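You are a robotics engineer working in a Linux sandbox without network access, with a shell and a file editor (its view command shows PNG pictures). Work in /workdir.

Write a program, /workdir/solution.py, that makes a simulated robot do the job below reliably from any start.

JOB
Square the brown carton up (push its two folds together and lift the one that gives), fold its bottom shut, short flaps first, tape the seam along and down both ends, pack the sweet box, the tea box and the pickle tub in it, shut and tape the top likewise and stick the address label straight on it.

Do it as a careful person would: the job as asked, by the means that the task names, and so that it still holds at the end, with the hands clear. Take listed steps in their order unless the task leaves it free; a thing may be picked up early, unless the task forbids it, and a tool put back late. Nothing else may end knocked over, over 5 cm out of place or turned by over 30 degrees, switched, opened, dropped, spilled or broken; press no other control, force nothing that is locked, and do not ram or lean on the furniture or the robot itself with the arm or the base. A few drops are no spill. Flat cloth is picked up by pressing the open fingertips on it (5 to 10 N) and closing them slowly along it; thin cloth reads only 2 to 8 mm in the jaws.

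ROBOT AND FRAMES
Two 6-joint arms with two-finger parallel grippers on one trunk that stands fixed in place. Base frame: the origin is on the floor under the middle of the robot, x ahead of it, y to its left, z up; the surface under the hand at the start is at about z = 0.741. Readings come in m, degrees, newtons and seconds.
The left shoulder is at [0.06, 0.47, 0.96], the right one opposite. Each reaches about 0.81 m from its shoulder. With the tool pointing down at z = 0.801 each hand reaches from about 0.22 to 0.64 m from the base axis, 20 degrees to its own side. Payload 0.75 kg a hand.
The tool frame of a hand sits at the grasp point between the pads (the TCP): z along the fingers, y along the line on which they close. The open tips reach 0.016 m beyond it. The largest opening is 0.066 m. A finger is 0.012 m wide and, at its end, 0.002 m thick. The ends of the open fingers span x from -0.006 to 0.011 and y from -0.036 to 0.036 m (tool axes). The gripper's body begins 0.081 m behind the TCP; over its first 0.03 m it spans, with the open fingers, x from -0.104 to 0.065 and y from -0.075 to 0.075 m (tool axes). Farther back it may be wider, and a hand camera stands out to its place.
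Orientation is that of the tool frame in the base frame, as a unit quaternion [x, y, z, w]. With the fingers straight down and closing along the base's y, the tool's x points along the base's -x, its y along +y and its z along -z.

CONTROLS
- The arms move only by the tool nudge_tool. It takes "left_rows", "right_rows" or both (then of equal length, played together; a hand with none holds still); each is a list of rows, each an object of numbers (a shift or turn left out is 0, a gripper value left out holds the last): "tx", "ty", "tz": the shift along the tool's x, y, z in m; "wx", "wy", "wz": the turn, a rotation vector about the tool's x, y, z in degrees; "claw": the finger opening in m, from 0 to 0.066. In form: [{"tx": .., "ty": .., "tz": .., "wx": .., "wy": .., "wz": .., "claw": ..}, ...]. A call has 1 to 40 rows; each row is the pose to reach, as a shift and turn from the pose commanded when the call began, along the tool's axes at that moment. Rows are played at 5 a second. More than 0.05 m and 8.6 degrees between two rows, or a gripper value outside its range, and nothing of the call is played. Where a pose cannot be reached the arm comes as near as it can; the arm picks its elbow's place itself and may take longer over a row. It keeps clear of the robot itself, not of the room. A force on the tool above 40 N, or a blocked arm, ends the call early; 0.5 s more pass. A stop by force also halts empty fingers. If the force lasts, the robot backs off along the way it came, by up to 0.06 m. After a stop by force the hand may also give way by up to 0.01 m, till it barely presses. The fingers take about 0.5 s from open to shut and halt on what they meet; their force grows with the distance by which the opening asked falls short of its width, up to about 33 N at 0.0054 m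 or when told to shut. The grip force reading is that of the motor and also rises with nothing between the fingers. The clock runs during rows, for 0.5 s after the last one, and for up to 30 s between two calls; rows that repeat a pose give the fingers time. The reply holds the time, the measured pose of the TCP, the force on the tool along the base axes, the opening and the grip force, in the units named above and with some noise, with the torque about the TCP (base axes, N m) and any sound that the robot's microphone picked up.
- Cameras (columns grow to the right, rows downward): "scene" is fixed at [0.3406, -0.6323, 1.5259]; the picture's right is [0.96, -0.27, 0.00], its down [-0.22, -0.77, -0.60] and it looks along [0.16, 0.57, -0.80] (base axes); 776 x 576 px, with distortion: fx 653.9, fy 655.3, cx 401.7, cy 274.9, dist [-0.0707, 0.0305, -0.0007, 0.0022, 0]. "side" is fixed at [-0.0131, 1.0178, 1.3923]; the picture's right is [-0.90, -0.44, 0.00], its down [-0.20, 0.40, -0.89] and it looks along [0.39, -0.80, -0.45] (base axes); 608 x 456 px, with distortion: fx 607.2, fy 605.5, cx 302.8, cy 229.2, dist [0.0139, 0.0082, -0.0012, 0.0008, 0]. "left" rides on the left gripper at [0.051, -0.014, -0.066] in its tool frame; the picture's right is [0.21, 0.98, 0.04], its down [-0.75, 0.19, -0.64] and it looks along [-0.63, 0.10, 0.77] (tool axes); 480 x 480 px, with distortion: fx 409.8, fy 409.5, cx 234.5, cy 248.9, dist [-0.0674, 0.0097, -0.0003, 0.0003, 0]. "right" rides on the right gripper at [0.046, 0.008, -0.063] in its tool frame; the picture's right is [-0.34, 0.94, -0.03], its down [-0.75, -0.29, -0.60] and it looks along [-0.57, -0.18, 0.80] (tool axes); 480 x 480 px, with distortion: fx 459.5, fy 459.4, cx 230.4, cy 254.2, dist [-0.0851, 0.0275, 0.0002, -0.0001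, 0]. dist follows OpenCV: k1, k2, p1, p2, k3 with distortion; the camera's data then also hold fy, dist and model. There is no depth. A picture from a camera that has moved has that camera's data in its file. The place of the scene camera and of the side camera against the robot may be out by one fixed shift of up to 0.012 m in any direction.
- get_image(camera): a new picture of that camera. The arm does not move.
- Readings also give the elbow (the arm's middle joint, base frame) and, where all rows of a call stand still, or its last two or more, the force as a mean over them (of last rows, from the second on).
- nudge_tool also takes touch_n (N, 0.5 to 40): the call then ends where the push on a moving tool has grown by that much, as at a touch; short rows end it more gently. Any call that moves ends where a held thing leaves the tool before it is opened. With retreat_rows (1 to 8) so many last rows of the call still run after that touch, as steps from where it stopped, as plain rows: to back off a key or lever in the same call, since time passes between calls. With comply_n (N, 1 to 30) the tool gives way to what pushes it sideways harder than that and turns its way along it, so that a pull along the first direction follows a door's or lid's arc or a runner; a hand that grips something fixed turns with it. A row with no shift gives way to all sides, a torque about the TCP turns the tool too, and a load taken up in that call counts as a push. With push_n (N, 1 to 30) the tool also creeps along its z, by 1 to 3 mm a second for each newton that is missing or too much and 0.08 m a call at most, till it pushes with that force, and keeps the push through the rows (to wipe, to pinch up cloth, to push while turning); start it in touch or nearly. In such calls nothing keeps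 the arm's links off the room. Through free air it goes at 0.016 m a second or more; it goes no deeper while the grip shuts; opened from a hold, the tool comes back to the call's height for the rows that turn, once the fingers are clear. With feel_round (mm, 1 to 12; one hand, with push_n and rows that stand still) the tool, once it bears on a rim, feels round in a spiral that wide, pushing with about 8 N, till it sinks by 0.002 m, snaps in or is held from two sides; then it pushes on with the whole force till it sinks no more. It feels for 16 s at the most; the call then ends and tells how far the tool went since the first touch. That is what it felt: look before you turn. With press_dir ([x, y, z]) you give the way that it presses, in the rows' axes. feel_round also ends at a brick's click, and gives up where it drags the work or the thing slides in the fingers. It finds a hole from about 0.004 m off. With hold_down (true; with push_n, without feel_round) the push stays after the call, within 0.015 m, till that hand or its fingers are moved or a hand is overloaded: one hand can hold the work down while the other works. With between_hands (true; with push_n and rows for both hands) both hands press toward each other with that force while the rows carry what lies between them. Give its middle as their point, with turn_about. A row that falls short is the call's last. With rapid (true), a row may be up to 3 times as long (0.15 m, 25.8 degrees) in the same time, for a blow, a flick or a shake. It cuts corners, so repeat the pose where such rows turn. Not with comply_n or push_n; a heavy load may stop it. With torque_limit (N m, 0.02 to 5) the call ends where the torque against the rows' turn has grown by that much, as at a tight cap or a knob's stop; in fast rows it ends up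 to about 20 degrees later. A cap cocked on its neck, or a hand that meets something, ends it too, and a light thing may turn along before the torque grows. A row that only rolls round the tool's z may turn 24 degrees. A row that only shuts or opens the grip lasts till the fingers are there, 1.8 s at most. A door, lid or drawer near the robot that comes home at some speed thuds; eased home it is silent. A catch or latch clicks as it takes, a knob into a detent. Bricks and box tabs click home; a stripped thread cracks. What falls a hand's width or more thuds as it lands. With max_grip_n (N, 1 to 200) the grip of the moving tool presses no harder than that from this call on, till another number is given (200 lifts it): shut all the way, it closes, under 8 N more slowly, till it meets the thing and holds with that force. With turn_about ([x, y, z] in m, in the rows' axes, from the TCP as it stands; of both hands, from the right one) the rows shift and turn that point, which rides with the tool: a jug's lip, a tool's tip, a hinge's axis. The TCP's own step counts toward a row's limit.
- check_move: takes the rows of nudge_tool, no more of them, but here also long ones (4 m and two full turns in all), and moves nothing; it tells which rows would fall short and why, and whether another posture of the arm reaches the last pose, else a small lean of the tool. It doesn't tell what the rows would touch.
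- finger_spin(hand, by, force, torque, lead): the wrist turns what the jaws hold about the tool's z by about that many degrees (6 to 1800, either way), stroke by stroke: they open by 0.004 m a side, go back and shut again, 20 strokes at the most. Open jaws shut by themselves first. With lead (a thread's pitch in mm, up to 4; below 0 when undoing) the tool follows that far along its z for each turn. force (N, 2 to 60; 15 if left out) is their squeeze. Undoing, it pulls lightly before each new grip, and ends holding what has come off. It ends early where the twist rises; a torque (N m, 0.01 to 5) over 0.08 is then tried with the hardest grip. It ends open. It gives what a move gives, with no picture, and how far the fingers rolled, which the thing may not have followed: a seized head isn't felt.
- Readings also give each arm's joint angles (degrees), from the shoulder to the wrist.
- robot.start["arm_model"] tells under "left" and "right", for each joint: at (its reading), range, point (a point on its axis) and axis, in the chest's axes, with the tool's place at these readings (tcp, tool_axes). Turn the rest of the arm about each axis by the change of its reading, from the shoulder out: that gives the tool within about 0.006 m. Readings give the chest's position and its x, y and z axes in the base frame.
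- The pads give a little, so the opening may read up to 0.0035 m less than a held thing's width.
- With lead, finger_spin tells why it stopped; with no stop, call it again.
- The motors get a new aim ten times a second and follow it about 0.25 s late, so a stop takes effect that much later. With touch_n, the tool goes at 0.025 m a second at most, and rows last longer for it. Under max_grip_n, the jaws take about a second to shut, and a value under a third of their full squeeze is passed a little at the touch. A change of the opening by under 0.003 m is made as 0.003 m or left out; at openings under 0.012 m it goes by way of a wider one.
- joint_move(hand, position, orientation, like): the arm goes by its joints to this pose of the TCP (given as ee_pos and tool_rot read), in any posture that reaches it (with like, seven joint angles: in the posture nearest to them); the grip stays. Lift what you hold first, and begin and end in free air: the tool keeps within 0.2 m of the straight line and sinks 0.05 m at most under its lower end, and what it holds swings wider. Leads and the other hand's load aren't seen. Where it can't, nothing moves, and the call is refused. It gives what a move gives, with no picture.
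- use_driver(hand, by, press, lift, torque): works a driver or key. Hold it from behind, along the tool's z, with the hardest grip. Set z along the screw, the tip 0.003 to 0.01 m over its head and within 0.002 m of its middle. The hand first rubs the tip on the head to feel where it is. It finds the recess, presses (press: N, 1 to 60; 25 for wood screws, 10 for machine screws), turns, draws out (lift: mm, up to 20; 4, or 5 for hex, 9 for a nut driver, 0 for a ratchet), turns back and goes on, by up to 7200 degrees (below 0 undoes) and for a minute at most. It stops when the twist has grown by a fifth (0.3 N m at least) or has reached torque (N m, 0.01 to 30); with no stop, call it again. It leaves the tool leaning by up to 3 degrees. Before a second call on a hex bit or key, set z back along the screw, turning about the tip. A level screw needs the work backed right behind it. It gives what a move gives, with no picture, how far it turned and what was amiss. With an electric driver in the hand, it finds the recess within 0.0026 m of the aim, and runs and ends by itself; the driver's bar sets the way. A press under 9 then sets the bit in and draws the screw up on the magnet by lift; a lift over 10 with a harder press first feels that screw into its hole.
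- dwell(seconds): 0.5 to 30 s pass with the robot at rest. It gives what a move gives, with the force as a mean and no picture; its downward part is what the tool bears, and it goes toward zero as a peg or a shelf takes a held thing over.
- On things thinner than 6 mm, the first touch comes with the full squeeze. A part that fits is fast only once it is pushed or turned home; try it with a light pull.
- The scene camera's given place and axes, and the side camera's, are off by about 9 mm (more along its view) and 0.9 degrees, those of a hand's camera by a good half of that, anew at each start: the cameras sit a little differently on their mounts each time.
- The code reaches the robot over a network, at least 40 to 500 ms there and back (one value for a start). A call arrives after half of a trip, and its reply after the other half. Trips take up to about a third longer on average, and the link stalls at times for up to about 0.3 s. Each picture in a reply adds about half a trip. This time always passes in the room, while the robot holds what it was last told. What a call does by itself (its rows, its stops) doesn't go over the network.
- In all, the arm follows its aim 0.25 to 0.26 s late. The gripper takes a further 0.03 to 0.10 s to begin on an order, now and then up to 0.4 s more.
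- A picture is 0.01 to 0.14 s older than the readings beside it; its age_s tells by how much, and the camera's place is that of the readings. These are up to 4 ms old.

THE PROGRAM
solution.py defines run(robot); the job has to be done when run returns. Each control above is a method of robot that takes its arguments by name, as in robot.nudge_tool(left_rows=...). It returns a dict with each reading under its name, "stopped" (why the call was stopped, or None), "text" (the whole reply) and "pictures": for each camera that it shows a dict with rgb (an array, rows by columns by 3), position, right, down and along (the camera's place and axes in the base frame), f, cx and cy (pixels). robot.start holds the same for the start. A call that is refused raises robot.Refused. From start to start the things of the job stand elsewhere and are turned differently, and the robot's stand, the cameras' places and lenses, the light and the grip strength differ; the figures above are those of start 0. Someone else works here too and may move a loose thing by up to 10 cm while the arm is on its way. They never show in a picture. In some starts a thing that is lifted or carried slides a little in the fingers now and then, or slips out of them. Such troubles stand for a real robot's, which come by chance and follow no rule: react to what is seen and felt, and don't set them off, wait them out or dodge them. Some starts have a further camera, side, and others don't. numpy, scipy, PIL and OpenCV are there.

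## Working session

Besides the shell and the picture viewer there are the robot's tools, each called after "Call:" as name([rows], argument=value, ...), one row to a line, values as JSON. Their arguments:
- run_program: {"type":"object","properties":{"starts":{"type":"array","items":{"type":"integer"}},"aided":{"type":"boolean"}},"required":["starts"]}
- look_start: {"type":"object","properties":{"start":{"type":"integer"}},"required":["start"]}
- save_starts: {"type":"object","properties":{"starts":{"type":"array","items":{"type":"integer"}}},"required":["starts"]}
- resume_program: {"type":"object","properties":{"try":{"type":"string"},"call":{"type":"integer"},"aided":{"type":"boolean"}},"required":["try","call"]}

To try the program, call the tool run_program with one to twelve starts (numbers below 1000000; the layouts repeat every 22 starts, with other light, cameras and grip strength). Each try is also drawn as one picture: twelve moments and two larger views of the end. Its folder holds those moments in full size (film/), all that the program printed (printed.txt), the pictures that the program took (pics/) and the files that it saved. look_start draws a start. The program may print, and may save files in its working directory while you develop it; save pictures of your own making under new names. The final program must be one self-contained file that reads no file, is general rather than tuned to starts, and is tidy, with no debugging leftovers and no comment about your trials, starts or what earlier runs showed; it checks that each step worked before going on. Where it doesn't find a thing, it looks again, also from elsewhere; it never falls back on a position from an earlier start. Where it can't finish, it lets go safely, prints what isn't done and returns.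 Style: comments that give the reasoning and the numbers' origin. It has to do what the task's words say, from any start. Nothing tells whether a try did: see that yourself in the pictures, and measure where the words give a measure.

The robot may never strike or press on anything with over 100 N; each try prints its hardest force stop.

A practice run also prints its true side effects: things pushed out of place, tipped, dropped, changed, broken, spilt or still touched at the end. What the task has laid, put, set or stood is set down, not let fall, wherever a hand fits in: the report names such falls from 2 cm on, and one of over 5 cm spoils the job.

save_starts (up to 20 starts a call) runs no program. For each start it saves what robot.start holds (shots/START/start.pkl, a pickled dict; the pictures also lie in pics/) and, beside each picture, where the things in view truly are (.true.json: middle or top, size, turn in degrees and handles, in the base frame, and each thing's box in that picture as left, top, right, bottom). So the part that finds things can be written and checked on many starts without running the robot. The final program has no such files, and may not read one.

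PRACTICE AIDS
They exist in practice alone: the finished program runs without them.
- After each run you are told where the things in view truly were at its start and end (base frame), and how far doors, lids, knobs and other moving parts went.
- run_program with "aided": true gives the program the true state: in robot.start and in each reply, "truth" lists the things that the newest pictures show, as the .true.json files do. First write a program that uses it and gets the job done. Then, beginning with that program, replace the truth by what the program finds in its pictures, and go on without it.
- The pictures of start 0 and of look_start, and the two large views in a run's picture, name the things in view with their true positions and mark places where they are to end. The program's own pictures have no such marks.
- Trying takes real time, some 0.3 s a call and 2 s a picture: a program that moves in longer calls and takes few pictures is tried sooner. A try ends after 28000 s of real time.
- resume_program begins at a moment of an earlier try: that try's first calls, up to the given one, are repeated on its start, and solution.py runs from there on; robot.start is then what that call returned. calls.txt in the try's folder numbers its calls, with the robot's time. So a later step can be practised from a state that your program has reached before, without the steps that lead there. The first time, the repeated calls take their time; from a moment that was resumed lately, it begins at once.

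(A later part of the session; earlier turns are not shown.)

```bash
cd /workdir && cat src/f_moves.py | head -330
```

```text
# ======================================================================== the moves

CARD = ('carton',)
FRONT_TIP, REAR_TIP = np.array([.010, 0, .0155]), np.array([-.001, 0, .0155])     # corners of the fingers' ends


def lifted(pose, height):
    return pose.shifted(UP * height)


def outer_tip(R, outward):
    """The end of that open finger which lies toward `outward`."""
    return TIP + EY * OPEN / 2 * np.sign(R[:, 1] @ outward)


# ------------------------------------------------------------------------ squaring up

FLAT_MIDDLE = Pose((WIDTH / 2, 0, -BOARD))


def sliding(flat, spot):
    """The flat carton's poses on its way to lie with its middle on the spot."""
    return [(flat.pose @ FLAT_MIDDLE).toward(spot, t) @ FLAT_MIDDLE.inv() for t in np.linspace(0, 1, 5)]


def lies_at(flat, spot):
    here = flat.pose @ FLAT_MIDDLE
    return norm(spot.p - here.p) < .015 and spot.angle_to(here) < 5


def dragging(flat, spot, hand):
    """Fingertips, pressed on both ends of the flat carton, take it along."""
    options, over = [], .03 + WIDTH * sind(flat.corner)
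    for across, dip, roll in itertools.product((0, -.1, .1), (80, 70, 62, 55), (180, 90, -90)):
        points = [pose @ [WIDTH / 2 - SIDE[hand] * .155, across, .007] for pose in sliding(flat, spot)]
        way = [with_tip(point, pointing(point - shoulder(hand), dip, roll)) for point in points]
        options.append((abs(across) * .05 - dip * 4e-4, [lifted(way[0], over), *way, lifted(way[-1], over)]))
    return Move(hand, 0., options, CARD, ['table'])


def stopping(flat):
    """The left fingertips stand on the table before the left fold; if the hand has to swerve, only one of them meets it."""
    along, options = unit(level(flat.pose.R[:, 0])), []
    for dip, swerve, (roll, tip) in itertools.product((68, 60, 54), (0, 25, -25), ((0, FRONT_TIP), (180, REAR_TIP))):
        R = pointing(rot(UP, swerve) @ along, dip, roll)
        stop = with_tip(flat.edge(0) - BOARD * along + .001 * UP, R, tip + (outer_tip(R, along) - TIP) * bool(swerve))
        options.append(((68 - dip) * 5e-4 + abs(swerve) * 4e-4, [lifted(stop, .04), stop]))
    return Move('left', OPEN, options, CARD, ['table'])


GIVING = ((2, 16), (8, 16), (16, 15), (26, 10), (38, 6), (50, 4), (60, 4))       # the corner, and the push on the fold there


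def popping(flat):
    """The right fingertips push the right fold toward the left one and take it up in its arc."""
    along = unit(level(flat.pose.R[:, 0]))
    folds = [flat.at(flat.pose, corner).edge(2) - BOARD * along for corner, _ in GIVING]
    options = []
    for dip, roll, tip in ((76, 0, FRONT_TIP), (68, 0, FRONT_TIP), (82, 0, FRONT_TIP), (73, 180, REAR_TIP), (62, 180, REAR_TIP)):
        way = [with_tip(fold, pointing(-along, dip, roll), tip) for fold in [folds[0] + .022 * along, *folds]]
        options.append((abs(dip - 76) * 4e-4 + roll * 2e-5, [lifted(way[0], .03), *way], tip))
    return Move('right', OPEN, options, CARD, ['table'])


GIVEN = 9.              # from this corner on, the carton has given
OPENED = 18.            # the corner to which it then springs back as a rule
SQUARISH = 58.          # from this corner on, a short flap goes in between the long ones
CREASED = 14.           # and leaning in by so much, it keeps the tube square
OVERBENT = 168.         # aimed at this corner, the soft arms bend the tube to about 135 degrees; it springs back to 75


def bent(spot, corner):
    """The standing tube with that corner, its diagonal from fold to fold kept along the spot's x."""
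    skew = azimuth([LENGTH + WIDTH * cosd(corner), WIDTH * sind(corner)])
    return standing(spot @ placed((np.interp(corner, [OPENED, 93], [.05, 0]), 0, .006), -skew), corner)


def holding_tube(spot, roll, slant):
    """The right hand's hold on the back bottom flap, in that flap's axes. It slants so as to reach farther."""
    flap = bent(spot, OPENED).flap(BACK, BOTTOM)
    return flap.inv() @ Pose(flap @ [0, .063, 0], pointing(-flap.R[:, 2], 90, roll) @ rot(EY, -slant * np.sign(roll)))


def marching(tube, spot, corner):
    """The tube, upright and just off the table, on its way from its own place to the spot."""
    here = standing(placed([*tube.middle[:2], spot.p[2] + .006], azimuth(tube.pose.R[:, 0])), corner)
    return [here.at(lifted(here.pose.toward(bent(spot, corner).pose, t), .014)) for t in np.linspace(0, 1, 4)]


def raising(tube, spot, first=OPENED):
    """The right hand takes the tube by its back bottom flap, stands it on the spot and follows its bending from the corner `first` on."""
    options = []
    for roll, slant, dip in itertools.product((90, -90), (35, 50, 20, 0), (35, 45)):
        hold = holding_tube(spot, roll, slant)
        way = [bent(spot, corner).flap(BACK, BOTTOM) @ hold for corner in np.linspace(first, OVERBENT, 6)]
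        if tube:
            flap, march = tube.flap(BACK, BOTTOM), [shape.flap(BACK, BOTTOM) @ hold for shape in marching(tube, spot, first)]
            # The gripper is too wide to come level to a flap so near the table as that of the lying tube.
            take = flap @ hold if tube.stands else Pose(flap @ [0, .063, -.003], pointing(tube.pose.R[:, 1], dip, roll) @ rot(EY, -slant * np.sign(roll)))
            rise = [Pose(take.p + (march[0].p - take.p) * [t, t, sind(90 * t)], take.toward(march[0], t).R) for t in np.arange(0, 1, .2)]
            way = [take.shifted(height * UP - .035 * tube.pose.R[:, 1]) for height in (.06, 0)] + rise + march + way
        options.append((abs(slant - 35) * 3e-4 + (dip - 35) * 8e-4, way, hold))
    return Move('right', .04, options, CARD)


def rearing(tube, spot):
    """Where the trunk bars the way to that flap, the hand first takes the lying tube by its right fold and stands it on the spot."""
    flat, along, options = tube.at(tube.pose, FLAT.corner), unit(level(tube.pose.R[:, 0])), []
    march = [shape.pose for shape in marching(flat, spot, flat.corner)]
    for roll, slant, dip in itertools.product((90, -90), (30, 45, 15, 0), (27, 35)):
        take, pinch, hold = (Pose(point - .015 * along, pointing(-along, angle, roll) @ rot(EY, slant * np.sign(roll)))
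                             for point, angle in ((tube.edge(2) - .002 * UP, dip), (flat.edge(2) + .07 * UP, 14), (flat.edge(2), 0)))
        way = [pose @ flat.pose.inv() @ hold for pose in (lifted(flat.pose, .14), *march, lifted(march[-1], -.021))]
        options.append((abs(slant - 30) * 2e-4 + dip * 4e-4,
                        [take.shifted(.04 * along + height * UP) for height in (.05, 0)] + [take, pinch, *way, way[-1].back(.07)]))
    return Move('right', .046, options, CARD)


def pushing_wall(tube, dip, roll, gap=0.):
    """Shut fingers on the left wall, near the left fold, pointing at the other fold but for 15 degrees."""
    return with_tip(tube.wall(LEFT) @ [.05, -.015, -BOARD - gap], pointing(rot(UP, -15) @ (tube.edge(2) - tube.edge(0)), dip, roll))


def bending(spot, corner=OPENED):
    options = []
    for dip, roll in itertools.product((14, 25), (0, 180)):
        way = [pushing_wall(bent(spot, c), dip, roll) for c in np.linspace(corner, OVERBENT, 6)]
        options.append((dip * 2e-4 + roll * 1e-5, [pushing_wall(bent(spot, corner), dip, roll, .045), *way], (dip, roll)))
    return Move('left', 0., options, CARD)


def travelling(carton, goal, swerve):
    """The standing carton on its way to be `goal`. It turns about its middle, whose way bulges that far toward the robot."""
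    start, end = (Pose(c.middle, c.pose.R) for c in (carton, goal))
    return [carton.at(start.toward(end, t).shifted(-swerve * sind(180 * t) * EX) @ start.inv() @ carton.pose) for t in np.linspace(0, 1, 7)]


def carrying(stages):
    """A hand takes the open carton through its stages by an upright flap. The tube is lifted; on its taped bottom the carton slides."""
    carton, options = stages[0], []
    hand, walls, lift = ('right', (FRONT, BACK), .014) if carton.upper == BOTTOM else ('left', (LEFT,), 0)
    for (k, wall), roll, slant in itertools.product(enumerate(walls), (90, -90), (0, 20, -20, 35, -35)):
        flap = carton.flap(wall, carton.upper)
        hold = carton.pose.inv() @ Pose(flap @ [0, .058, 0], pointing(flap.R[:, 2], 90, roll) @ rot(EY, slant))
        take, *_, leave = way = [stage.pose @ hold for stage in stages]
        options.append((k * .004 + abs(slant) * 2e-4, [lifted(take, .045), take, *(lifted(pose, lift) for pose in way), leave, lifted(leave, .045)]))
    return Move(hand, .03, options, CARD)


# ------------------------------------------------------------------------ folding flaps
# A flap is named by `side`, the unit vector from the lid's middle to its wall, in the lid's axes.

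DOWN = 90.                  # a shut flap's angle
FOLD = np.linspace(0, DOWN, 10)
SPRING = 42.                # degrees by which a crease springs back
FOLDED = 35.                # a flap that leans in by more than this has been right down
AJAR = range(-44, 53, 16)   # about where a long flap may stand that nothing holds down


def is_short(side):
    return abs(side[0]) > .5


def on_flap(lid, side, angle, out, along=0.):
    """The point on the flap's outer face that lies `out` from its crease."""
    crease = side * (LENGTH + BOARD) / 2 - UP * BOARD + EY * along if is_short(side) else side * (WIDTH + BOARD) / 2 + EX * along
    return lid @ (crease + out * (cosd(angle) * UP - sind(angle) * side) + BOARD / 2 * (cosd(angle) * side + sind(angle) * UP))


def folding_force(lid, side, angle, out, rest=0.):
    """What bends the flap so far. A short crease gives at 0.3 to 0.4 N m: after 10 degrees when new, later once it has been bent."""
    torque = (.3 + .1 * abs(angle) / 90) * (1 if is_short(side) else LENGTH / WIDTH)
    share = np.clip((angle - rest) / (SPRING + 10 if abs(rest) > 15 else 10), -1, 1)
    return -torque * share / out * lid.R @ (cosd(angle) * side + sind(angle) * UP)


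def closing_force(lid, side, angle, out, rest):
    """The same for a push from outside, which meets the flap only where that stands."""
    return folding_force(lid, side, max(angle, rest), out, rest)


def creasing(lid):
    """The left hand folds the near short flap of the tube that the right hand holds. Its two fingers square the tube."""
    options = []
    for dip, roll in itertools.product((32, 40), (0, 180)):
        way = [with_tip(on_flap(lid, -EX, f, np.interp(f, [0, 90], [.062, .052]), .01), pointing(lid.R[:, 0], dip, roll)) for f in FOLD]
        options.append((dip * 3e-4, [way[0].shifted(-.045 * lid.R[:, 0]), *way]))
    return Move('left', OPEN, options, CARD)


def near_short(lid):
    options = []
    for dip, swerve in itertools.product((35, 42), (0, -12)):
        way = [with_tip(on_flap(lid, -EX, f, .052, -.008), lid.R @ pointing(heading(swerve), dip, 180), FRONT_TIP - .002 * EX) for f in FOLD]
        options.append((dip * 4e-4 - swerve * 4e-4, [way[0].shifted(-.025 * lid.R[:, 0]), *way]))
    return Move('left', .03, options, CARD)


def far_short(lid):
    """One open finger draws the far short flap down; then each finger stands on one of the short flaps."""
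    options = []
    for dip, swerve in itertools.product((76, 70, 64), (0, 10, -10)):
        R = lid.R @ pointing(heading(90 + swerve), dip)
        way = [with_tip(on_flap(lid, EX, f, np.interp(f, [0, 90], [.062, .069]), -.016 + (76 - dip) * .001), R, outer_tip(R, lid.R[:, 0]))
               for f in FOLD[:-1]]
        span = with_tip(lid @ [0, -.016 + (76 - dip) * .0005, -BOARD / 2], R)
        options.append(((76 - dip) * 8e-4 + abs(swerve) * 4e-4, [way[0].shifted(lid.R @ [.02, 0, .04]), *way, span]))
    return Move('right', OPEN, options, CARD)


def wrung(rest):
    """The angle to which a flap that stood at `rest` springs back when it has been wrung."""
    return np.interp(rest, [-45, 0, 35], [5, 20, 35])


def wringing(lid, rest):
    """The left jaws take the far long flap by its end and turn it inward. A push on the upright flap would slide the carton away."""
    crease, options = EY * (WIDTH + BOARD) / 2, []
    for dip, roll in itertools.product((25, 32, 18), (180, 0)):
        upright = with_tip(crease + [-.065, 0, .035], pointing(EX, dip, roll))
        way = [lid @ upright.turned(EX, f, crease) for f in (*np.linspace(rest, 57, 8), wrung(rest) + 8)]
        options.append((abs(dip - 25) * 4e-4 - roll * 2e-5, [way[0].back(.06), *way, way[-1].back(.06)]))
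    return Move('left', .036, options, CARD)


def long_fold(rest):
    """Angles and distances from the crease at which to push a long flap. While it leans outward, only its edge can be reached."""
    angles = np.linspace(rest, 90, 12)
    return list(zip(angles, np.interp(angles, [-25, 0, 40, 90], [.07, .06, .06, .054])))


def far_long(lid, rest):
    options = []
    for dip, swerve in itertools.product((58, 52), (0, -10)):
        way = [with_tip(on_flap(lid, EY, f, out, -.075), lid.R @ pointing(heading(swerve - 20 * cosd(f)), dip - 12 * cosd(f), 180), FRONT_TIP)
               for f, out in long_fold(rest)]
        options.append(((58 - dip) * 1e-3 - swerve * 6e-4, [way[0].shifted(.022 * lid.R[:, 1]), *way]))
    return Move('left', 0., options, CARD)


def near_long(lid, rest):
    """The hand swerves as the flap goes down, so that its rail passes that of the left hand."""
    options = []
    for along, dip, swerve in itertools.product((-.035, -.015), (55, 49, 60), (26, 14)):
        way = [with_tip(on_flap(lid, -EY, f, out, along) + lid.R @ [0, np.interp(f, [-45, 0], [-.006, 0]), np.interp(f, [60, 90], [0, .003])],
                        lid.R @ pointing(heading(90 + np.interp(f, [-20, 70], [0, swerve])), np.interp(f, [-45, 0, 90], [35, dip - 8, dip])))
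               for f, out in long_fold(rest)]
        options.append((along * .2 + abs(dip - 55) * 2e-4 - swerve * 3e-4, [way[0].shifted(-.022 * lid.R[:, 1]), *way]))
    return Move('right', 0., options, CARD)


SPLAY = np.arange(20, -81, -10.)


def splayed(spot):
    carton = standing(spot, upper=TOP)
    carton.flaps.update({(FRONT, TOP): -45., (BACK, TOP): -45.})
    return carton


def splaying(lid, hand):
    """Shut fingers hook a long flap outward."""
    side, options = EY * SIDE[hand], []
    for swerve, dip, roll in itertools.product((0, 20, 40, -20), (68, 58), (0, 180)):
        R = lid.R @ pointing(rot(UP, swerve * SIDE[hand]) @ -side, dip, roll)
        way = [with_tip(on_flap(lid, side, f, .058) - .006 * lid.R @ (cosd(f) * side + sind(f) * UP), R) for f in SPLAY]
        options.append((abs(swerve) * 1e-4 + roll * 1e-5 - dip * 5e-4, [lifted(way[0], .05), *way]))
    return Move(hand, 0., options, CARD)


def pressing_lid(lid, hand, x, y, opening, dips, swerves=(0, 20, 40, -20), rolls=(0, 180), above=.035):
    """Both fingertips on the shut lid; with no swerve, from the hand's own side."""
    presses = [(abs(swerve - swerves[0]) * 1e-4 + roll * 2e-5 + k * .003,
                with_tip(lid @ [x, y, BOARD / 2], lid.R @ pointing(heading(SIDE[hand] * (swerve - 90)), dip, roll)))
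               for swerve in swerves for roll in rolls for k, dip in enumerate(dips)]
    return Move(hand, opening, [(cost, [lifted(press, above), press]) for cost, press in presses], CARD)


# ------------------------------------------------------------------------ taping

# In the gun's axes: the middle of its roller, and the hand's hold. The hand slants so far along the
# handle that this rests against it before the gun's half kilogram has turned it by 2 degrees between the pads.
ROLLER, ROLLER_RADIUS = np.array([.140, -.049, .029]), .012
GUN_HOLD = Pose((-.036, -.017, .020), pointing(EX, 42))
HANDLE = .022                       # its width in the jaws
WALL, ROOF = END + ROLLER_RADIUS, BOARD / 2 + ROLLER_RADIUS     # the roller's middle when it runs on an end wall, and on the lid
HOVER = .075, ROOF + .026           # where it is held over the seam for the left hand's camera
HANG = np.array([0, .0095, -.0035])     # by so much it hangs beside its reading there, as a rule
TAIL = .048                         # the leaflet shows the tape about 5 cm down the ends


def taking_gun(pose):
    hold = pose @ GUN_HOLD
    return Move('right', .04, [(0, [lifted(hold.back(.07), .05), hold.back(.04), hold, lifted(hold.back(.03), .04)])], ['tape gun'], ['table'], least=.002)


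def shifting_gun(pose, goal):
    """The hand takes the handle from above and slides the gun over the table."""
    options = []
    for dip, roll, x, askew in itertools.product((80, 70, 95, 110, 50), (180, 0), (-.085, -.06), (0, 20, -20)):
        way = [pose.toward(goal, t) @ Pose((x, -.017, .031), pointing(heading(askew * (t == 0)), dip, roll)) for t in (0, .35, .7, 1)]
        if dip > 60 or not roll:
            options.append((abs(dip - 80) * 2e-4 + x * .1 + abs(askew) * 5e-4, [lifted(way[0], .06), *way, lifted(way[-1], .05)]))
    return Move('right', .048, options, ['tape gun'], ['table'])


def righting_gun(pose, goal):
    """Lifted by the end of its handle, the overturned gun swings in the jaws and hangs. It is turned round and laid down over its nose."""
    options, butt, length = [], np.array([-.12, -.017, .03]), .275
    arc = [goal @ Pose(butt * [1, 1, cosd(a)] + [length * (1 - cosd(a)), 0, length * sind(a)], pointing(EX, 70 - a / 4)) for a in range(90, -1, -10)]
    for dip, askew, spin in itertools.product((85, 70, 100, 115), (0, 20, -20), (180, -180)):
        take = pose @ Pose(butt, pointing(heading(askew), dip, 180))
        hang = Pose(goal @ [-.04, 0, length + .03], pose.R @ pointing(heading(askew), 90, 180))
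        spin += wrap(azimuth(goal.R[:, 0]) - azimuth(pose.R[:, 0]) - askew, 360)
        options.append((abs(dip - 85) * 2e-4 + abs(askew) * 5e-4,
                        [lifted(take, .06), take, *(hang.turned(UP, spin * t, hang.p) for t in np.linspace(0, 1, 5)), lifted(arc[0], .02), *arc, lifted(arc[-1], .05)]))
    return Move('right', .055, options, ['tape gun'], ['table'])


def rolling(lid, x, z, slope):
    """The hand's pose with the roller at (x, z) over the seam. At slope 0 the gun points along the seam, at 90 down."""
    R = axes_zx(-lid.R[:, 1], lid.R @ [cosd(slope), 0, -sind(slope)])
    # The tape sticks only within 15 mm of the seam. Till it has run on the lid for a while, the gun hangs so in the jaws
    # that the roller is 9 mm too far left; and under the push on the far wall, the soft wrist swings it 6 mm farther.
    return Pose(lid @ [x, np.interp(x, [-.07, .03, END, WALL], [-.002, -.009, -.009, -.015]), z] - R @ ROLLER, R) @ GUN_HOLD


def taping(lid, gun):
```

```bash
cd /workdir && cat src/g_plan.py; ls runs/095_start316 runs/095_start317; grep -n "STEP\|^--" runs/095_start316/log.txt | head -40
```

```text
# ======================================================================== where to work

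class Plan:
    """The spots on the table at which the stages of the job are within reach and have room.

    The goods do not count as obstacles: those that are in the way are put aside.
    """

    def __init__(self, bench):
        self.bench, self.body = bench, bench.body
        self.loose = [*CARD, *(good.name for good in bench.goods)]
        self.swept = []             # boxes that the hands and the carton will pass through
        self.offset = np.zeros(3)   # of the grid of spots, in its steps

    def spots(self, x, y, yaw, spans=(.12, .2, 30)):
        """Spots round the given one, the nearest first; a turn of 7.5 degrees counts as 2 cm."""
        steps = np.array([.02, .02, 7.5])
        grid = itertools.product(*(range(-n, n + 1) for n in np.round(spans / steps).astype(int)))
        return [placed((x + dx, y + dy, self.bench.height), yaw + turn) for dx, dy, turn in (sorted(grid, key=norm) + self.offset) * steps]

    def room_for(self, boxes):
        return self.body.solids(without=['table', *self.loose]).distance(np.concatenate([box.skin(.04) for box in boxes])).min()

    def stands_free(self, boxes, overhang, gap):
        return min((self.bench.table.inv() @ box.skin(.04))[:, 0].min() for box in boxes) > -overhang and self.room_for(boxes) > gap

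    def check_way(self, shapes):
        if not all(self.room_for(shape.boxes()) > .008 for shape in shapes[::-1]):
            raise NoRoom('something is in the way of the carton')
        return shapes

    def passage(self, carton, spot):
        """The standing carton's way to the spot. It swerves only if it gains room by that."""
        ways = [travelling(carton, standing(spot, carton.corner, carton.upper), swerve) for swerve in (0, .015, .03, .045)]
        return max(ways, key=lambda way: min(self.room_for([box for shape in way for box in shape.boxes()]), .025))

    def trial(self, cartons, moves, overhang, gap):
        """What is swept if the carton takes these shapes and the hands make these moves; None where they cannot."""
        swept = [box for carton in cartons for box in carton.boxes()]
        if not self.stands_free(swept, overhang, gap):
            return None
        self.body.things['carton'] = swept
        try:
            paths = [(move, self.body.choose(move, self.loose[1:], alone=True, enough=.006)[0]) for move in moves]
        except Failed:
            return None
        return lambda: swept + [box for move, path in paths for q in path for box in
                                arm_boxes(move.hand, q, move.opening) + [b.moved(chain(move.hand, q)[0]) for b in move.load]]

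    def find(self, what, spots, cartons, moves, overhang, gap=.012):
        """Among the first spots that will do, the one from which the carton may stray farthest."""
        def forgives(spot, play):
            slips = [placed((x * play, y * play, 0), 0) @ spot @ placed((0, 0, 0), 300 * x * y * play) for x in (1, -1) for y in (1, -1)]
            return not play or all(self.trial(cartons(spot), moves(slip), overhang, gap + play) for slip in slips)

        best, plays = None, [0, .005, .01, .014]
        for spot in itertools.islice(filter(lambda spot: self.trial(cartons(spot), moves(spot), overhang, gap), spots), 30):
            while plays and forgives(spot, plays[0]):
                best, plays = spot, plays[1:]
            if not plays:
                break
        if best is None:
            raise Failed(f'there is no room on the table to {what}')
        self.swept += self.trial(cartons(best), moves(best), overhang, gap)()
        return best

    def shutting(self, lid, rest):
        yield far_short(lid)
        yield steadying(lid)
        yield taping(lid, self.bench.gun)
        yield from (near_short(lid), wringing(lid, rest), far_long(lid, wrung(rest)), near_long(lid, rest))

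    def squaring(self, spot):
        yield creasing(bent(spot, 90).lid)
        yield from (raising(None, spot), bending(spot))
        yield carrying(self.check_way(self.passage(bent(spot, 90), self.bottom)))

    def opening(self, spot, lifting):
        flat = self.bench.carton
        lying = flat.at(spot @ FLAT_MIDDLE.inv())
        self.check_way(marching(lying, self.bend, OPENED))
        yield from (popping(lying), stopping(lying), lifting(flat.at(lying.pose, OPENED), self.bend))
        yield from (dragging(flat, spot, hand) for hand in SIDE if not lies_at(flat, spot))

    def filling(self, spot):
        carton = standing(spot, upper=TOP)
        self.check_way(tumbling(standing(self.bottom), carton))
        yield from (packing(carton.lid, good, place, least=0.) for good, place in zip(self.bench.goods, (1, -1, 0)))
        yield from (splaying(carton.lid, hand) for hand in SIDE)
        yield from (turning(standing(self.bottom), carton, hand) for hand in SIDE)

    def finishing(self, spot):
        carton = standing(spot, upper=TOP)
        yield from self.shutting(carton.lid, -45)
        yield carrying(self.check_way(self.passage(standing(self.fill, upper=TOP), spot)))
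        carton.flaps = dict.fromkeys(carton.flaps, 90.)
        self.body.things['carton'] = carton.boxes()
        yield taking_label(self.bench.label, carton.lid, lambda move: self.body.can(move, self.loose[1:]))

    def make(self):
        """A spot that suits one stage may leave no room for a later one. Then the next attempt starts from other spots."""
        flat, self.swept = self.bench.carton, []
        try:
            self.find_spots()
        finally:
            self.bench.enter_carton(flat)
            self.offset = self.body.chance.uniform(-1.5, 1.5, 3)
        self.keep_out = Solids([b for b in self.swept if b.pose.p[2] - np.abs(b.pose.R[2]) @ b.half < self.bench.height + .07])

    def find_spots(self):
        """The searches start where both arms reach best, with the seam pointing at the left shoulder."""
        bench, flat = self.bench, self.bench.carton
        x = max(.4, (bench.table @ [0, -bench.table.p[1], 0])[0] + .14)
        self.bottom = self.find('shut the bottom', self.spots(x, -.06, -25), lambda s: [standing(s)], lambda s: self.shutting(standing(s).lid, 0), .02)
        self.bend = self.find('square the carton', self.spots(x, -.06, -65), lambda s: [bent(s, c) for c in (33, 90, 135)], self.squaring, .02)
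        for lifting in (raising, rearing):
            with suppress(Failed if lifting is raising else ()):
                self.flat = self.find('open the carton', [flat.pose @ FLAT_MIDDLE] + self.spots(x + .04, -.16, -72),
                                      lambda s: [flat.at(pose) for pose in sliding(flat, s)[2:]], lambda s: self.opening(s, lifting), .07, .002)
                break
        self.fill = self.find('fill the carton', self.spots(x - .02, -.02, -10), lambda s: [splayed(s)], self.filling, .035, .008)
        self.top = self.find('shut the top', self.spots(x, -.04, -25), lambda s: [standing(s, upper=TOP)], self.finishing, .02)

    def at_hand(self, good, pose):
        """Whether a good that lies so is out of the way, and the left hand can take it while the carton stands to be filled."""
        if self.keep_out.distance(skin_of(good.boxes(pose))).min() < (.012 if pose is good.pose else .02):
            return False
        self.body.things['carton'] = splayed(self.fill.shifted(.01 * EY)).boxes()
        handy = all(self.body.can(taking(good, pose, 'left', dip)) for dip in (78, 66))
        self.bench.enter_carton(self.bench.carton)
        return handy
runs/095_start316:
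calls.txt
ck
ck_s0.pkl
ck_s1.pkl
ck_s10.pkl
ck_s11.pkl
ck_s12.pkl
ck_s13.pkl
ck_s14.pkl
ck_s15.pkl
ck_s16.pkl
ck_s2.pkl
ck_s3.pkl
ck_s4.pkl
ck_s5.pkl
ck_s6.pkl
ck_s7.pkl
ck_s8.pkl
ck_s9.pkl
film
film.png
log.pkl
log.txt
p
pics
printed.txt
solution.py
tr

runs/095_start317:
calls.txt
ck
ck_s0.pkl
ck_s1.pkl
ck_s10.pkl
ck_s11.pkl
ck_s12.pkl
ck_s13.pkl
ck_s14.pkl
ck_s2.pkl
ck_s3.pkl
ck_s4.pkl
ck_s5.pkl
ck_s6.pkl
ck_s7.pkl
ck_s8.pkl
ck_s9.pkl
film
film.png
log.pkl
log.txt
p
pics
printed.txt
solution.py
tr
2:-- finding the things
5:-- planning where to work
8:-- making room
30:-- opening the carton
34:-- squaring it up
41:-- setting it in place
43:-- shutting the bottom
49:-- taping the bottom
83:-- seeing that there is still room
87:-- turning the carton over
90:-- spreading its top flaps
93:-- packing the sweet box
97:-- packing the tea box
102:-- packing the pickle tub
107:-- setting it in place again
109:-- shutting the top
115:-- taping the top
```

```bash
cd /workdir && sed -n 330,460p src/f_moves.py; sed -n '1,8p;83,135p' runs/095_start316/log.txt | cut -c1-260
```

```text
def taping(lid, gun):
    """`far` and `near` are the gun's slopes low on the end walls. On the near one, the blade cuts from about 30 degrees on."""
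    options = [((108 - far) * 4e-4 + near * 1.5e-3, [rolling(lid, *at) for at in (
        (WALL + .016, HOVER[1] + .005, 84), (WALL + .02, -TAIL - .006, far), (WALL, -TAIL, far), (WALL, 0, far), (WALL, ROOF + .012, 90), (END, ROOF, 85), (.04, ROOF, 85),
        (-.078, ROOF, 60), (-END, ROOF, 38), (-WALL, 0, near - 5), (-WALL, -.038, near), (-WALL, -.038, 55), (-WALL - .03, -.035, 55))], far, near)
        for far in (108, 100, 94) for near in (19, 22, 25)]
    return Move('right', .022, options, CARD, load=gun.boxes(GUN_HOLD.inv()))


def spanning(lid):
    """A finger on each long flap. They come from so high that they also shut flaps that have sprung up again."""
    return pressing_lid(lid, 'left', -.075, 0, .048, (58, 52), (90, 80), (180,), .07)


def steadying(lid):
    return pressing_lid(lid, 'left', 0, .055, .05, (52, 45))


# ------------------------------------------------------------------------ turning over

def axle_way(start, goal):
    """The poses of the axle about which the carton is turned over; with each, how far it has rolled and the right hand's dip."""
    below, above = start.lid.shifted(-UP * (CREASE[FRONT] + .01)), goal.lid.shifted(-UP * (CREASE[FRONT] - .01))
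    high = below.toward(above, .5)
    high = lifted(high, below.p[2] + .1 - high.p[2])
    return ([(below, 0, 10), (lifted(below, .03), 0, 4), (lifted(below, .08), 0, 0)] + [(high, roll, 0) for roll in range(0, 181, 15)]
            + [(lifted(above, height), 180, dip) for height, dip in ((.1, 0), (.05, 0), (.012, 8), (-.002, 10))])


def tumbling(start, goal):
    """The carton's shapes as it is turned over, whichever way round. At the end it may lag by 15 degrees."""
    way = axle_way(start, goal)
    return [start.at(axle @ Pose(R=rot(EY, sense * min(roll, 165))) @ way[0][0].inv() @ start.pose) for axle, roll, _ in way[3:] for sense in (1, -1)]


def turning(start, goal, hand):
    """The hands squeeze the long walls, lift the carton, roll it over and set it down.

    The shut left fingers are only a pivot. The open right ones turn the carton, and they
    hold it by friction only while they stand nearly square to the wall.
    """
    stages = axle_way(start, goal)
    if hand == 'left':
        manners = [((swerve + dip) * 5e-4, [pointing(heading(swerve - 90), dip, 180)] * len(stages)) for swerve in (18, 30, 42) for dip in (18, 28)]
    else:
        manners = [(abs(first) * 2e-4, [rot(EX, -dip) @ rot(EY, first + way_round * roll) @ pointing(EY, 0) for _, roll, dip in stages])
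                   for way_round in (1, -1) for first in (0, 20, -20)]
    options = []
    for cost, turns in manners:
        way = [with_tip(axle @ (EY * SIDE[hand] * (WIDTH / 2 + BOARD + .001)), axle.R @ R) for (axle, _, _), R in zip(stages, turns)]
        options.append((cost, [way[0].back(.025), *way, way[-1].back(.025)], [-SIDE[hand] * axle.R[:, 1] for axle, _, _ in stages]))
    return Move(hand, 0. if hand == 'left' else OPEN, options, CARD)


# ------------------------------------------------------------------------ goods and label

GENTLE = 10.                            # N: holds the goods, and light cartons bear it
TAKING_DIPS = (75, 62, 50, 40)          # the flatter the hand, the farther it reaches
LEANS = (0, 10, -10, 18, -18)


def good_hold(good, dip):
    """The hand's hold in the axes of a packet or tub: across its width, the camera toward the arm."""
    return with_tip(UP * (good.size[2] - .019) + EX * .012 * cosd(dip), pointing(EX, dip, 180))


def alike(good, pose):
    """All poses in which the thing looks as it does in this one."""
    return [pose @ placed((0, 0, 0), turn) for turn in np.arange(0, 360, good.period)]


def taking(good, pose, hand, dip, leans=(0,)):
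    """The hand comes from a little way back, where its camera sees the whole thing. It may lean away from a neighbour."""
    options = []
    for same, lean in itertools.product(alike(good, pose), leans):
        hold = same @ good_hold(good, dip).turned(EX, lean, UP * (good.size[2] - .019))
        options.append((abs(lean) * .002, [lifted(hold, .07).shifted(-.04 * (sind(dip) + cosd(dip)) * same.R[:, 0]), lifted(hold, .035), hold]))
    return Move(hand, OPEN, options, [good.name], ['table'], least=0.)


def packing(lid, good, place, dips=(78, 72, 66), least=-.006):
    """Place -1 and 1 are the carton's ends, 0 its middle. The goods go along the right wall, which leaves room for the camera.

    The gripper is nearly as wide as the carton is long, so it leans to set a packet down at an end, on its inner edge first.
    It may brush the flaps, which yield.
    """
    options = []
    for dip, play, lean in itertools.product(dips, (.007, .016, .028), (20, 24) if place else (0,)):
        floor = lid @ [place * (.038 + good.size[1] / 2), (good.size[0] - WIDTH) / 2 + play, BOARD * (.5 + abs(place)) - 2 * CREASE[FRONT]]
        low = (placed(floor, azimuth(-lid.R[:, 1])) @ good_hold(good, dip)).turned(lid.R[:, 1], -place * lean, floor - lid.R[:, 0] * place * good.size[1] / 2)
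        over = low.shifted(lid.R @ [-place * .012, .006, .06])
        options.append((lean * 2e-4 - dip * 2e-4, [over.shifted(lid.R @ [-place * .02, .02, .13]), over, low], dip))
    return Move('left', good.size[1], options, [good.name], ['table'], least=least)


PINCH = .016            # how far the fingers reach over the label's free end
LABEL_SIDE = .03        # the leaflet shows it beside the seam, lengthwise


def label_axes(pitch, swerve, roll):
    """Tool axes, in the label's, with the jaws' faces parallel to its width."""
    return rot(EY, pitch) @ pointing(heading(swerve), 0, roll)


def laying_label(lid, swerve, roll):
    """The label's far end touches down first; the hand then swings down about it, and at last slides off its near end."""
    points = [np.array([.057 - .096 * cosd(up), LABEL_SIDE, .004 + .096 * sind(up)]) for up in (43, 33, 23, 13, 3)]
    points = [points[0] + .04 * UP, *points, points[-1] + [-.035, 0, .007], points[-1] + [-.055, 0, .035]]
    options = [(abs(pitch - 30) * 4e-4, [lid @ with_tip(point, label_axes(pitch, swerve, roll)) for point in points]) for pitch in (30, 36)]
    return Move('left', 0., options, touches=CARD)


def taking_label(label, lid, can):
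    """The jaws close on the label's free end, from above and below, and peel it off backward and upward.

    They come to it askew if need be, but only in a manner in which they `can` lay it on the lid.
    """
    options = []
    manners = [manner for manner in itertools.product(range(-60, 61, 15), (90, -90)) if can(laying_label(lid, *manner))]
    for pitch, (swerve, roll) in itertools.product((15, 25, 33), manners):
        pinch = label.pose @ with_tip(np.array([PINCH - label.size[0] / 2, 0, label.size[2]]), label_axes(pitch, swerve, roll))
        out = -label.pose.R[:, 0]
        options.append((pitch * 3e-4 + abs(swerve) * 4e-4, [pinch.shifted(.025 * out), pinch, pinch.shifted(.03 * out + .04 * UP)], swerve, roll))
    return Move('left', .024, options, touches=[label.name], least=.006)
== CK s0 #0 t=0.0
-- finding the things
gauge [0,3,-1] 0.4
== CK s1 #60 t=98.7
-- planning where to work
bottom [340,-40,-18] bend [360,-60,-65] flat [360,-160,-87] fill [360,40,-10] top [380,-140,-55]
== CK s2 #78 t=124.2
-- making room
-- seeing that there is still room
share 524 green 1.0 48 49 
share 524 yellow 1.0 49 49 
== CK s9 #524 t=895.0
-- turning the carton over
track #546 v3 0s share 0.63 moved [2,4,1] 0 corner 90 flaps [] | ERR [4,2,0] -0.2 true corner 89 tilt 0 flaps []
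== CK s10 #546 t=944.7
-- spreading its top flaps
track #563 v3 1s share 0.71 moved [-3,0,0] 0 corner 90 flaps [-43,-47] | ERR [3,1,1] -0.3 true corner 89 tilt 0 flaps [-44,-46]
== CK s11 #563 t=977.8
-- packing the sweet box
share 569 pink 0.98 49 49 
packed 586 sweet box True
== CK s12 #586 t=1016.2
-- packing the tea box
confirm #590 tea box True ERR [5,2] 0
share 593 green 0.84 49 49 
packed 609 tea box True
== CK s13 #609 t=1051.3
-- packing the pickle tub
confirm #620 pickle tub True ERR [5,2] -12
share 623 yellow 0.8 49 49 
packed 639 pickle tub True
== CK s14 #639 t=1100.9
-- setting it in place again
== CK s15 #647 t=1116.6
-- shutting the top
track #656 v3 1s share 0.67 moved [-4,-1,0] -1 corner 90 flaps [0,0,-42,-46] | ERR [2,1,0] 0.0 true corner 89 tilt 0 flaps [0,0,-44,-46]
track #671 v2 0s share 0.53 moved [-2,0,-1] -0 corner 90 flaps [-43] | ERR [1,1,-1] 0.3 true corner 89 tilt 0 flaps [nan]
track #690 v2 0s share 0.60 moved [0,-2,0] -0 corner 90 flaps [-46] | ERR [1,0,-1] -0.2 true corner 89 tilt 0 flaps [-46]
track #703 v2 0s share 0.54 moved [3,1,-1] -1 corner 90 flaps [] | ERR [3,1,-2] -0.4 true corner 90 tilt 0 flaps []
== CK s16 #703 t=1220.3
-- taping the top
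spot #707 tape gun True
spot #721 tape gun True
confirm #726 tape gun True ERR [-6,5] -1
share 729 red 0.91 33 36 
WHY the right arm finds no room for its move
WHY right opt4 f0 reach 23/29 p=[231,97,925] q=None
PRINT 734 the right arm finds no room for its move |  ['_, far, near = body.begin(taping(lid, self.bench.gun), .02, alone=True']
track #747 v2 0s share 0.52 moved [0,-2,1] 1 corner 90 flaps [] | ERR [3,0,-1] 0.3 true corner 89 tilt 0 flaps []
confirm #751 tape gun True ERR [-4,-2] -1
share 754 red 0.88 33 36 
WHY the right arm finds no room for its move
WHY right opt4 f0 reach 23/29 p=[229,94,926] q=None
PRINT 759 the right arm finds no room for its move |  ['_, far, near = body.begin(taping(lid, self.bench.gun), .02, alone=True']
track #772 v2 0s share 0.51 moved [-1,-1,1] -0 corner 90 flaps [] | ERR [2,-1,0] 0.2 true corner 89 tilt 0 flaps []
confirm #776 tape gun True ERR [-6,5] -1
share 779 red 0.91 31 36 
WHY the right arm finds no room for its move
WHY right opt4 f0 reach 23/29 p=[228,93,928] q=None
PRINT 784 the right arm finds no room for its move |  ['_, far, near = body.begin(taping(lid, self.bench.gun), .02, alone=True']
track #797 v2 0s share 0.52 moved [0,0,0] 0 corner 90 flaps [] | ERR [1,0,0] 0.2 true corner 89 tilt 0 flaps []
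```

```bash
cd /workdir && grep -n "" runs/095_start317/log.txt | sed -n '/turning the carton over/,$p' | cut -c1-260 | head -60; sed -n 5,8p runs/095_start317/log.txt | cut -c1-400
```

```text
69:-- turning the carton over
70:REFUSED joint_move it found no way there; nothing moved
71:track #377 v3 0s share 0.62 moved [4,2,0] -1 corner 90 flaps [] | ERR [4,2,0] -0.1 true corner 87 tilt 0 flaps []
72:== CK s10 #377 t=648.9
73:-- spreading its top flaps
74:track #394 v3 1s share 0.59 moved [-10,0,0] -0 corner 90 flaps [-46,-47] | ERR [-2,0,0] 0.0 true corner 87 tilt 0 flaps [-46,-46]
75:== CK s11 #394 t=679.9
76:-- packing the sweet box
77:confirm #397 sweet box False
78:share 407 pink 0.94 35 49 
79:packed 424 sweet box True
80:== CK s12 #424 t=722.6
81:-- packing the tea box
82:share 431 green 1.0 35 49 
83:REFUSED joint_move it found no way there; nothing moved
84:REFUSED joint_move it found no way there; nothing moved
85:REFUSED joint_move it found no way there; nothing moved
86:REFUSED joint_move it found no way there; nothing moved
87:REFUSED joint_move it found no way there; nothing moved
88:packed 452 tea box True
89:== CK s13 #452 t=767.5
90:-- packing the pickle tub
91:share 466 yellow 0.9 41 49 
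92:packed 482 pickle tub True
93:== CK s14 #482 t=816.0
94:-- setting it in place again
95:PRINT 487 Trouble with setting it in place again: the carton is not in the jaws | set_in_place>grip_card ["raise Failed('the carton is not in the jaws')"]
96:track #501 v3 4s share 0.14 | ERR [7,2,0] -56.1 true corner 87 tilt 0 flaps [-1,-1,-45,-45]
97:track #508 v3 10s share 0.16 | ERR [7,2,0] -56.1 true corner 87 tilt 0 flaps [-1,-1,-45,-45]
98:track #515 v3 9s share 0.16 | ERR [7,2,0] -56.0 true corner 87 tilt 0 flaps [-1,-1,-45,-45]
99:PRINT 515 Trouble with setting it in place again: the carton is not to be seen as it should be | look_again ['bench.watch(arms, .03, corners=(90, 90) if carton.upper == TOP else (1']
100:track #524 v3 3s share 0.14 | ERR [7,2,0] -56.1 true corner 87 tilt 0 flaps [-1,-1,-45,-45]
101:track #531 v3 9s share 0.16 | ERR [7,2,0] -56.1 true corner 87 tilt 0 flaps [-1,-1,-45,-45]
102:track #538 v3 10s share 0.15 | ERR [7,2,0] -56.0 true corner 87 tilt 0 flaps [-1,-1,-45,-45]
103:PRINT 538 Trouble with setting it in place again: the carton is not to be seen as it should be | look_again ['bench.watch(arms, .03, corners=(90, 90) if carton.upper == TOP else (1']
104:track #547 v3 4s share 0.15 | ERR [7,2,0] -56.1 true corner 87 tilt 0 flaps [-1,-1,-45,-45]
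105:track #554 v3 10s share 0.17 | ERR [7,2,0] -56.1 true corner 87 tilt 0 flaps [-1,-1,-45,-45]
106:track #561 v3 10s share 0.13 | ERR [7,2,0] -56.0 true corner 87 tilt 0 flaps [-1,-1,-45,-45]
107:PRINT 561 Trouble with setting it in place again: the carton is not to be seen as it should be | look_again ['bench.watch(arms, .03, corners=(90, 90) if carton.upper == TOP else (1']
108:EXC gave up
109:real 1495
-- planning where to work
bottom [449,-100,-32] bend [449,-60,-65] flat [514,-180,-87] fill [409,0,5] top [449,-40,-32]
== CK s2 #63 t=98.2
-- making room
```

```bash
cd /workdir && cat an/calls.py | head -60; ./py an/calls.py 095_start317/ 405 490 top 2>&1 | cut -c1-230 | head -100
```

```text
"""./py an/calls.py RUN a b [top] : readings and truth of calls a..b"""
from dev import *
L=runlog(sys.argv[1]); a,b=map(int,sys.argv[2:4]); END_='top' if 'top' in sys.argv else 'bottom'; A={h:Arm(h) for h in SIDE}
for e in L:
    if a<=e['n']<=b and e['kind'] not in('start',):
        r=e['reply']; s=f"{e['n']} {e['kind'][:1]}"
        if e['kind']!='get_image':
            for j,h in enumerate(SIDE):
                if h+'_rows' in e['kw'] or e['kw'].get('hand')==h or 'both' in sys.argv:
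                    A[h].errors=e['errors'][j]; A[h].read(r); s+=f" {h[0]}{len(e['kw'].get(h+'_rows',[]))} {I(A[h].pose@TIP*1e3)} F{I(A[h].force)} w{A[h].width*1e3:.0f}"
        else: s+=' '+e['kw']['camera']
        T={t['name']:t for t in r.get('truth') or []}; c=T.get('brown carton'); g=lambda n:(lambda v:'?' if v is None else round(v))(T.get('brown carton '+n,{}).get('now'))
        if c: s+=f" C{I(np.array(c['centre'])*1e3)} y{c['yaw']:.0f} t{c['tilt']} w{g('left wall')} "+str([g(n+f' {END_} flap') for n in('left','right','front','back')]).replace("'","").replace(' ','')
        for n in sys.argv[4:]:
            for k,t in T.items():
                if n in k and 'carton' not in k: s+=f" {n}{I(np.array(t['centre'])*1e3)} y{t['yaw']:.0f} t{t['tilt']}"
        print(s,r.get('heard') or '',(r.get('stopped') or '')[:70])
405 n l5 [611,321,786] F[-8,2,1] w66 C[413,-78,785] y-176 t90 w? [-1,1,-46,-46]  
406 d C[413,-78,785] y-176 t90 w? [-1,1,-46,-46]  
407 g left C[413,-78,785] y-176 t90 w? [-1,1,-46,-46]  
408 n l2 [614,322,785] F[-8,2,2] w66 C[413,-78,785] y-176 t90 w? [-1,1,-46,-46]  
409 n l4 [617,321,752] F[1,-1,2] w66 C[413,-78,785] y-176 t90 w? [-1,1,-46,-46]  
410 n l2 [613,323,748] F[3,-1,0] w66 C[413,-78,785] y-176 t90 w? [-1,1,-46,-46]  
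411 n l4 [611,323,745] F[2,-1,0] w52 C[413,-78,785] y-176 t90 w? [-1,1,-46,-46]  
412 n l6 [566,336,814] F[8,-2,-4] w52 C[413,-78,785] y-176 t90 w? [-1,1,-46,-46]  
413 j r0 [309,-444,1151] F[0,1,-3] w66 C[413,-78,785] y-176 t90 w87 [-1,?,?,-46]  
414 j l0 [600,353,988] F[2,0,-5] w52 C[413,-78,785] y-176 t90 w87 [-1,?,?,-46]  
415 j l0 [420,14,955] F[-4,6,-2] w52 C[413,-78,785] y-176 t90 w87 [-1,1,-46,-46]  
416 n l9 [444,0,826] F[-4,6,-1] w52 C[413,-78,785] y-176 t90 w87 [-1,1,-46,-46]  
417 n l5 [457,-7,777] F[-5,7,0] w52 C[413,-78,785] y-176 t90 w87 [-1,?,-46,-46]  
418 n l2 [458,-6,778] F[-3,3,-1] w52 C[413,-78,785] y-176 t90 w87 [-1,?,-46,-46]  
419 n l4 [459,-7,766] F[-5,5,1] w52 C[413,-78,785] y-176 t90 w87 [-1,?,-46,-46]  
420 n l4 [461,-6,766] F[-3,4,1] w66 C[413,-78,785] y-176 t90 w87 [-1,?,-46,-46]  
421 n l15 [427,17,956] F[1,-1,-3] w66 C[413,-78,785] y-176 t90 w87 [-1,1,-46,-46]  
422 j l0 [398,5,972] F[-4,11,-2] w66 C[413,-78,785] y-176 t90 w87 [-1,1,-46,-46]  
423 d C[413,-78,785] y-176 t90 w87 [-1,1,-46,-46]  
424 g left C[413,-78,785] y-176 t90 w87 [-1,1,-46,-46]  
425 j l0 [439,-107,1012] F[7,-8,-1] w66 C[413,-78,785] y-176 t90 w87 [-1,1,-46,-46]  
426 j l0 [387,290,830] F[1,-1,2] w66 C[493,50,785] y-116 t90 w87 [-1,?,-45,-46]  
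427 d C[493,50,785] y-116 t90 w87 [-1,?,-45,-46]  
428 g left C[493,50,785] y-116 t90 w87 [-1,?,-45,-46]  
429 n l5 [357,334,787] F[3,-3,-2] w66 C[493,50,785] y-116 t90 w87 [-1,?,-45,-46]  
430 d C[493,50,785] y-116 t90 w87 [-1,?,-45,-46]  
431 g left C[493,50,785] y-116 t90 w87 [-1,?,-45,-46]  
432 n l2 [357,334,788] F[4,-2,-3] w66 C[493,50,785] y-116 t90 w87 [-1,?,-45,-46]  
433 n l4 [358,335,754] F[-1,0,3] w66 C[493,50,785] y-116 t90 w87 [-1,?,?,-46]  
434 n l2 [358,335,754] F[-1,0,1] w66 C[493,50,785] y-116 t90 w87 [-1,?,?,-46]  
435 n l4 [358,335,754] F[-1,1,2] w48 C[493,50,785] y-116 t90 w87 [-1,?,?,-46]  
436 n l6 [384,290,823] F[-3,4,1] w48 C[493,50,785] y-116 t90 w87 [-1,?,-45,-46]  
437 j l0 [411,272,871] F[0,0,-3] w48 C[493,50,785] y-116 t90 w87 [-1,1,-45,-46]  
438 j l0 [608,145,968] F[-5,4,0] w48 C[493,50,785] y-116 t90 w87 [-1,1,-45,-46]  
439 j l0 [623,50,1041] F[-6,4,1] w48 C[493,50,785] y-116 t90 w87 [-1,1,-45,-46]  
440 j l0 [581,-38,1089] F[-5,5,2] w48 C[493,50,785] y-116 t90 w87 [-1,1,-45,-46]  
441 j l0 [506,-95,1091] F[-6,6,-1] w48 C[493,50,785] y-116 t90 w87 [-1,1,-45,-46]  
442 j l0 [436,-106,1055] F[-8,8,-2] w48 C[493,50,785] y-116 t90 w87 [-1,1,-45,-46]  
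443 j l0 [383,-6,946] F[10,-10,0] w48 C[493,50,785] y-116 t90 w87 [-1,1,-45,-46]  
444 n l9 [362,-25,829] F[-1,2,0] w48 C[459,-30,785] y-119 t90 w? [-1,-1,-45,-45]  
445 n l5 [352,-34,783] F[2,-2,2] w48 C[459,-30,785] y-119 t90 w87 [?,-1,-45,-45]  
446 n l2 [353,-34,782] F[4,-1,3] w48 C[459,-30,785] y-119 t90 w87 [?,-1,-45,-45]  
447 n l4 [350,-37,772] F[-1,0,6] w48 C[459,-30,785] y-119 t90 w87 [?,-1,-45,-45]  
448 n l4 [351,-37,772] F[2,-2,0] w66 C[459,-30,785] y-119 t90 w87 [?,-1,-45,-45]  
449 n l15 [380,-3,961] F[-9,9,-2] w66 C[459,-30,785] y-119 t90 w87 [-1,-1,-45,-45]  
450 j l0 [404,-20,970] F[4,-9,1] w66 C[459,-30,785] y-119 t90 w87 [-1,-1,-45,-45]  
451 d C[459,-30,785] y-119 t90 w87 [-1,-1,-45,-45]  
452 g left C[459,-30,785] y-119 t90 w87 [-1,-1,-45,-45]  
453 n l4 [404,-20,970] F[4,-8,0] w56 C[459,-30,785] y-119 t90 w87 [-1,-1,-45,-45]  
454 j l0 [402,7,952] F[-6,8,-2] w56 C[459,-30,785] y-119 t90 w87 [-1,-1,-45,-45]  
455 n l7 [404,-12,820] F[-4,5,1] w12 C[459,-30,785] y-119 t90 w? [-1,-1,-45,-45]  
456 n l2 [404,-13,822] F[-5,8,0] w12 C[459,-30,785] y-119 t90 w? [-1,-1,-45,-45]  
457 n l6 [405,-18,761] F[-6,8,2] w12 C[459,-30,785] y-119 t90 w87 [?,-1,-45,-45]  
458 n l8 [405,-21,761] F[-2,3,1] w63 C[466,-34,785] y-116 t90 w87 [?,-1,-45,-45]  
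459 n l15 [402,6,951] F[0,-1,-2] w66 C[460,-38,785] y-121 t90 w87 [-1,-1,-45,-45]  
460 j l0 [530,131,956] F[8,-6,1] w66 C[460,-38,785] y-121 t90 w87 [-1,-1,-45,-45]  
461 j l0 [456,328,826] F[6,-2,-2] w66 C[460,-38,785] y-121 t90 w87 [-1,?,-45,-45]  
462 d C[460,-38,785] y-121 t90 w87 [-1,?,-45,-45]  
463 g left C[460,-38,785] y-121 t90 w87 [-1,?,-45,-45]  
464 n l5 [458,284,793] F[-5,2,2] w66 C[460,-38,785] y-121 t90 w87 [-1,?,-45,-45]  
465 d C[460,-38,785] y-121 t90 w87 [-1,?,-45,-45]  
466 g left C[460,-38,785] y-121 t90 w87 [-1,?,-45,-45]  
467 n l2 [459,284,793] F[-2,2,2] w66 C[460,-38,785] y-121 t90 w87 [-1,?,-45,-45]  
468 n l4 [460,283,757] F[2,0,2] w66 C[460,-38,785] y-121 t90 w87 [-1,?,-45,-45]  
469 n l2 [456,284,755] F[1,-2,1] w66 C[460,-38,785] y-121 t90 w87 [-1,?,-45,-45]  
470 n l4 [456,283,755] F[1,0,1] w55 C[460,-38,785] y-121 t90 w87 [-1,?,-45,-45]  
471 n l6 [452,331,823] F[5,-1,-4] w55 C[460,-38,785] y-121 t90 w87 [-1,?,-45,-45]  
472 j l0 [359,272,977] F[1,-1,-4] w55 C[460,-38,785] y-121 t90 w87 [-1,-1,-45,-45]  
473 j l0 [399,7,950] F[-5,6,-2] w55 C[460,-38,785] y-121 t90 w87 [-1,-1,-45,-45]  
474 n l9 [404,-13,821] F[0,0,1] w55 C[460,-38,785] y-121 t90 w? [-1,-1,-45,-45]  
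475 n l5 [404,-19,773] F[-1,2,0] w55 C[460,-38,785] y-121 t90 w87 [?,-1,-45,-45]  
476 n l2 [404,-19,773] F[-4,6,1] w55 C[460,-38,785] y-121 t90 w87 [?,-1,-45,-45]  
477 n l4 [405,-21,764] F[0,2,4] w55 C[460,-38,785] y-121 t90 w87 [?,-1,-45,-45]  
478 n l4 [404,-21,764] F[2,-4,0] w65 C[464,-39,785] y-120 t90 w87 [?,-1,-45,-45]  
479 n l15 [402,7,952] F[0,-1,-2] w66 C[464,-39,785] y-120 t90 w87 [-1,-1,-45,-45]  
480 j l0 [344,-8,963] F[0,0,1] w66 C[464,-39,785] y-120 t90 w87 [-1,-1,-45,-45]  
481 d C[464,-39,785] y-120 t90 w87 [-1,-1,-45,-45]  
482 g left C[464,-39,785] y-120 t90 w87 [-1,-1,-45,-45]  
483 n l4 [345,-7,960] F[-1,4,0] w30 C[464,-39,785] y-120 t90 w87 [-1,-1,-45,-45]  
484 j l0 [361,13,1027] F[1,-1,-2] w30 C[464,-39,785] y-120 t90 w87 [-1,-1,-45,-45]  
485 j l0 [296,-2,921] F[0,0,2] w30 C[464,-39,785] y-120 t90 w87 [-1,-1,-45,-45]  
486 n l4 [295,-3,876] F[0,-1,2] w30 C[464,-39,785] y-120 t90 w87 [-1,-1,-45,-45]  
487 n l4 [294,-1,873] F[1,-3,1] w0 C[464,-39,785] y-120 t90 w87 [-1,-1,-45,-45]  
488 n l2 [293,0,872] F[-3,6,0] w0 C[464,-39,785] y-120 t90 w87 [-1,-1,-45,-45]  
489 n l4 [293,0,871] F[-4,7,0] w25 C[464,-39,785] y-120 t90 w87 [-1,-1,-45,-45]  
490 n l4 [294,-1,902] F[0,-1,-2] w25 C[464,-39,785] y-120 t90 w87 [-1,-1,-45,-45]  
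```

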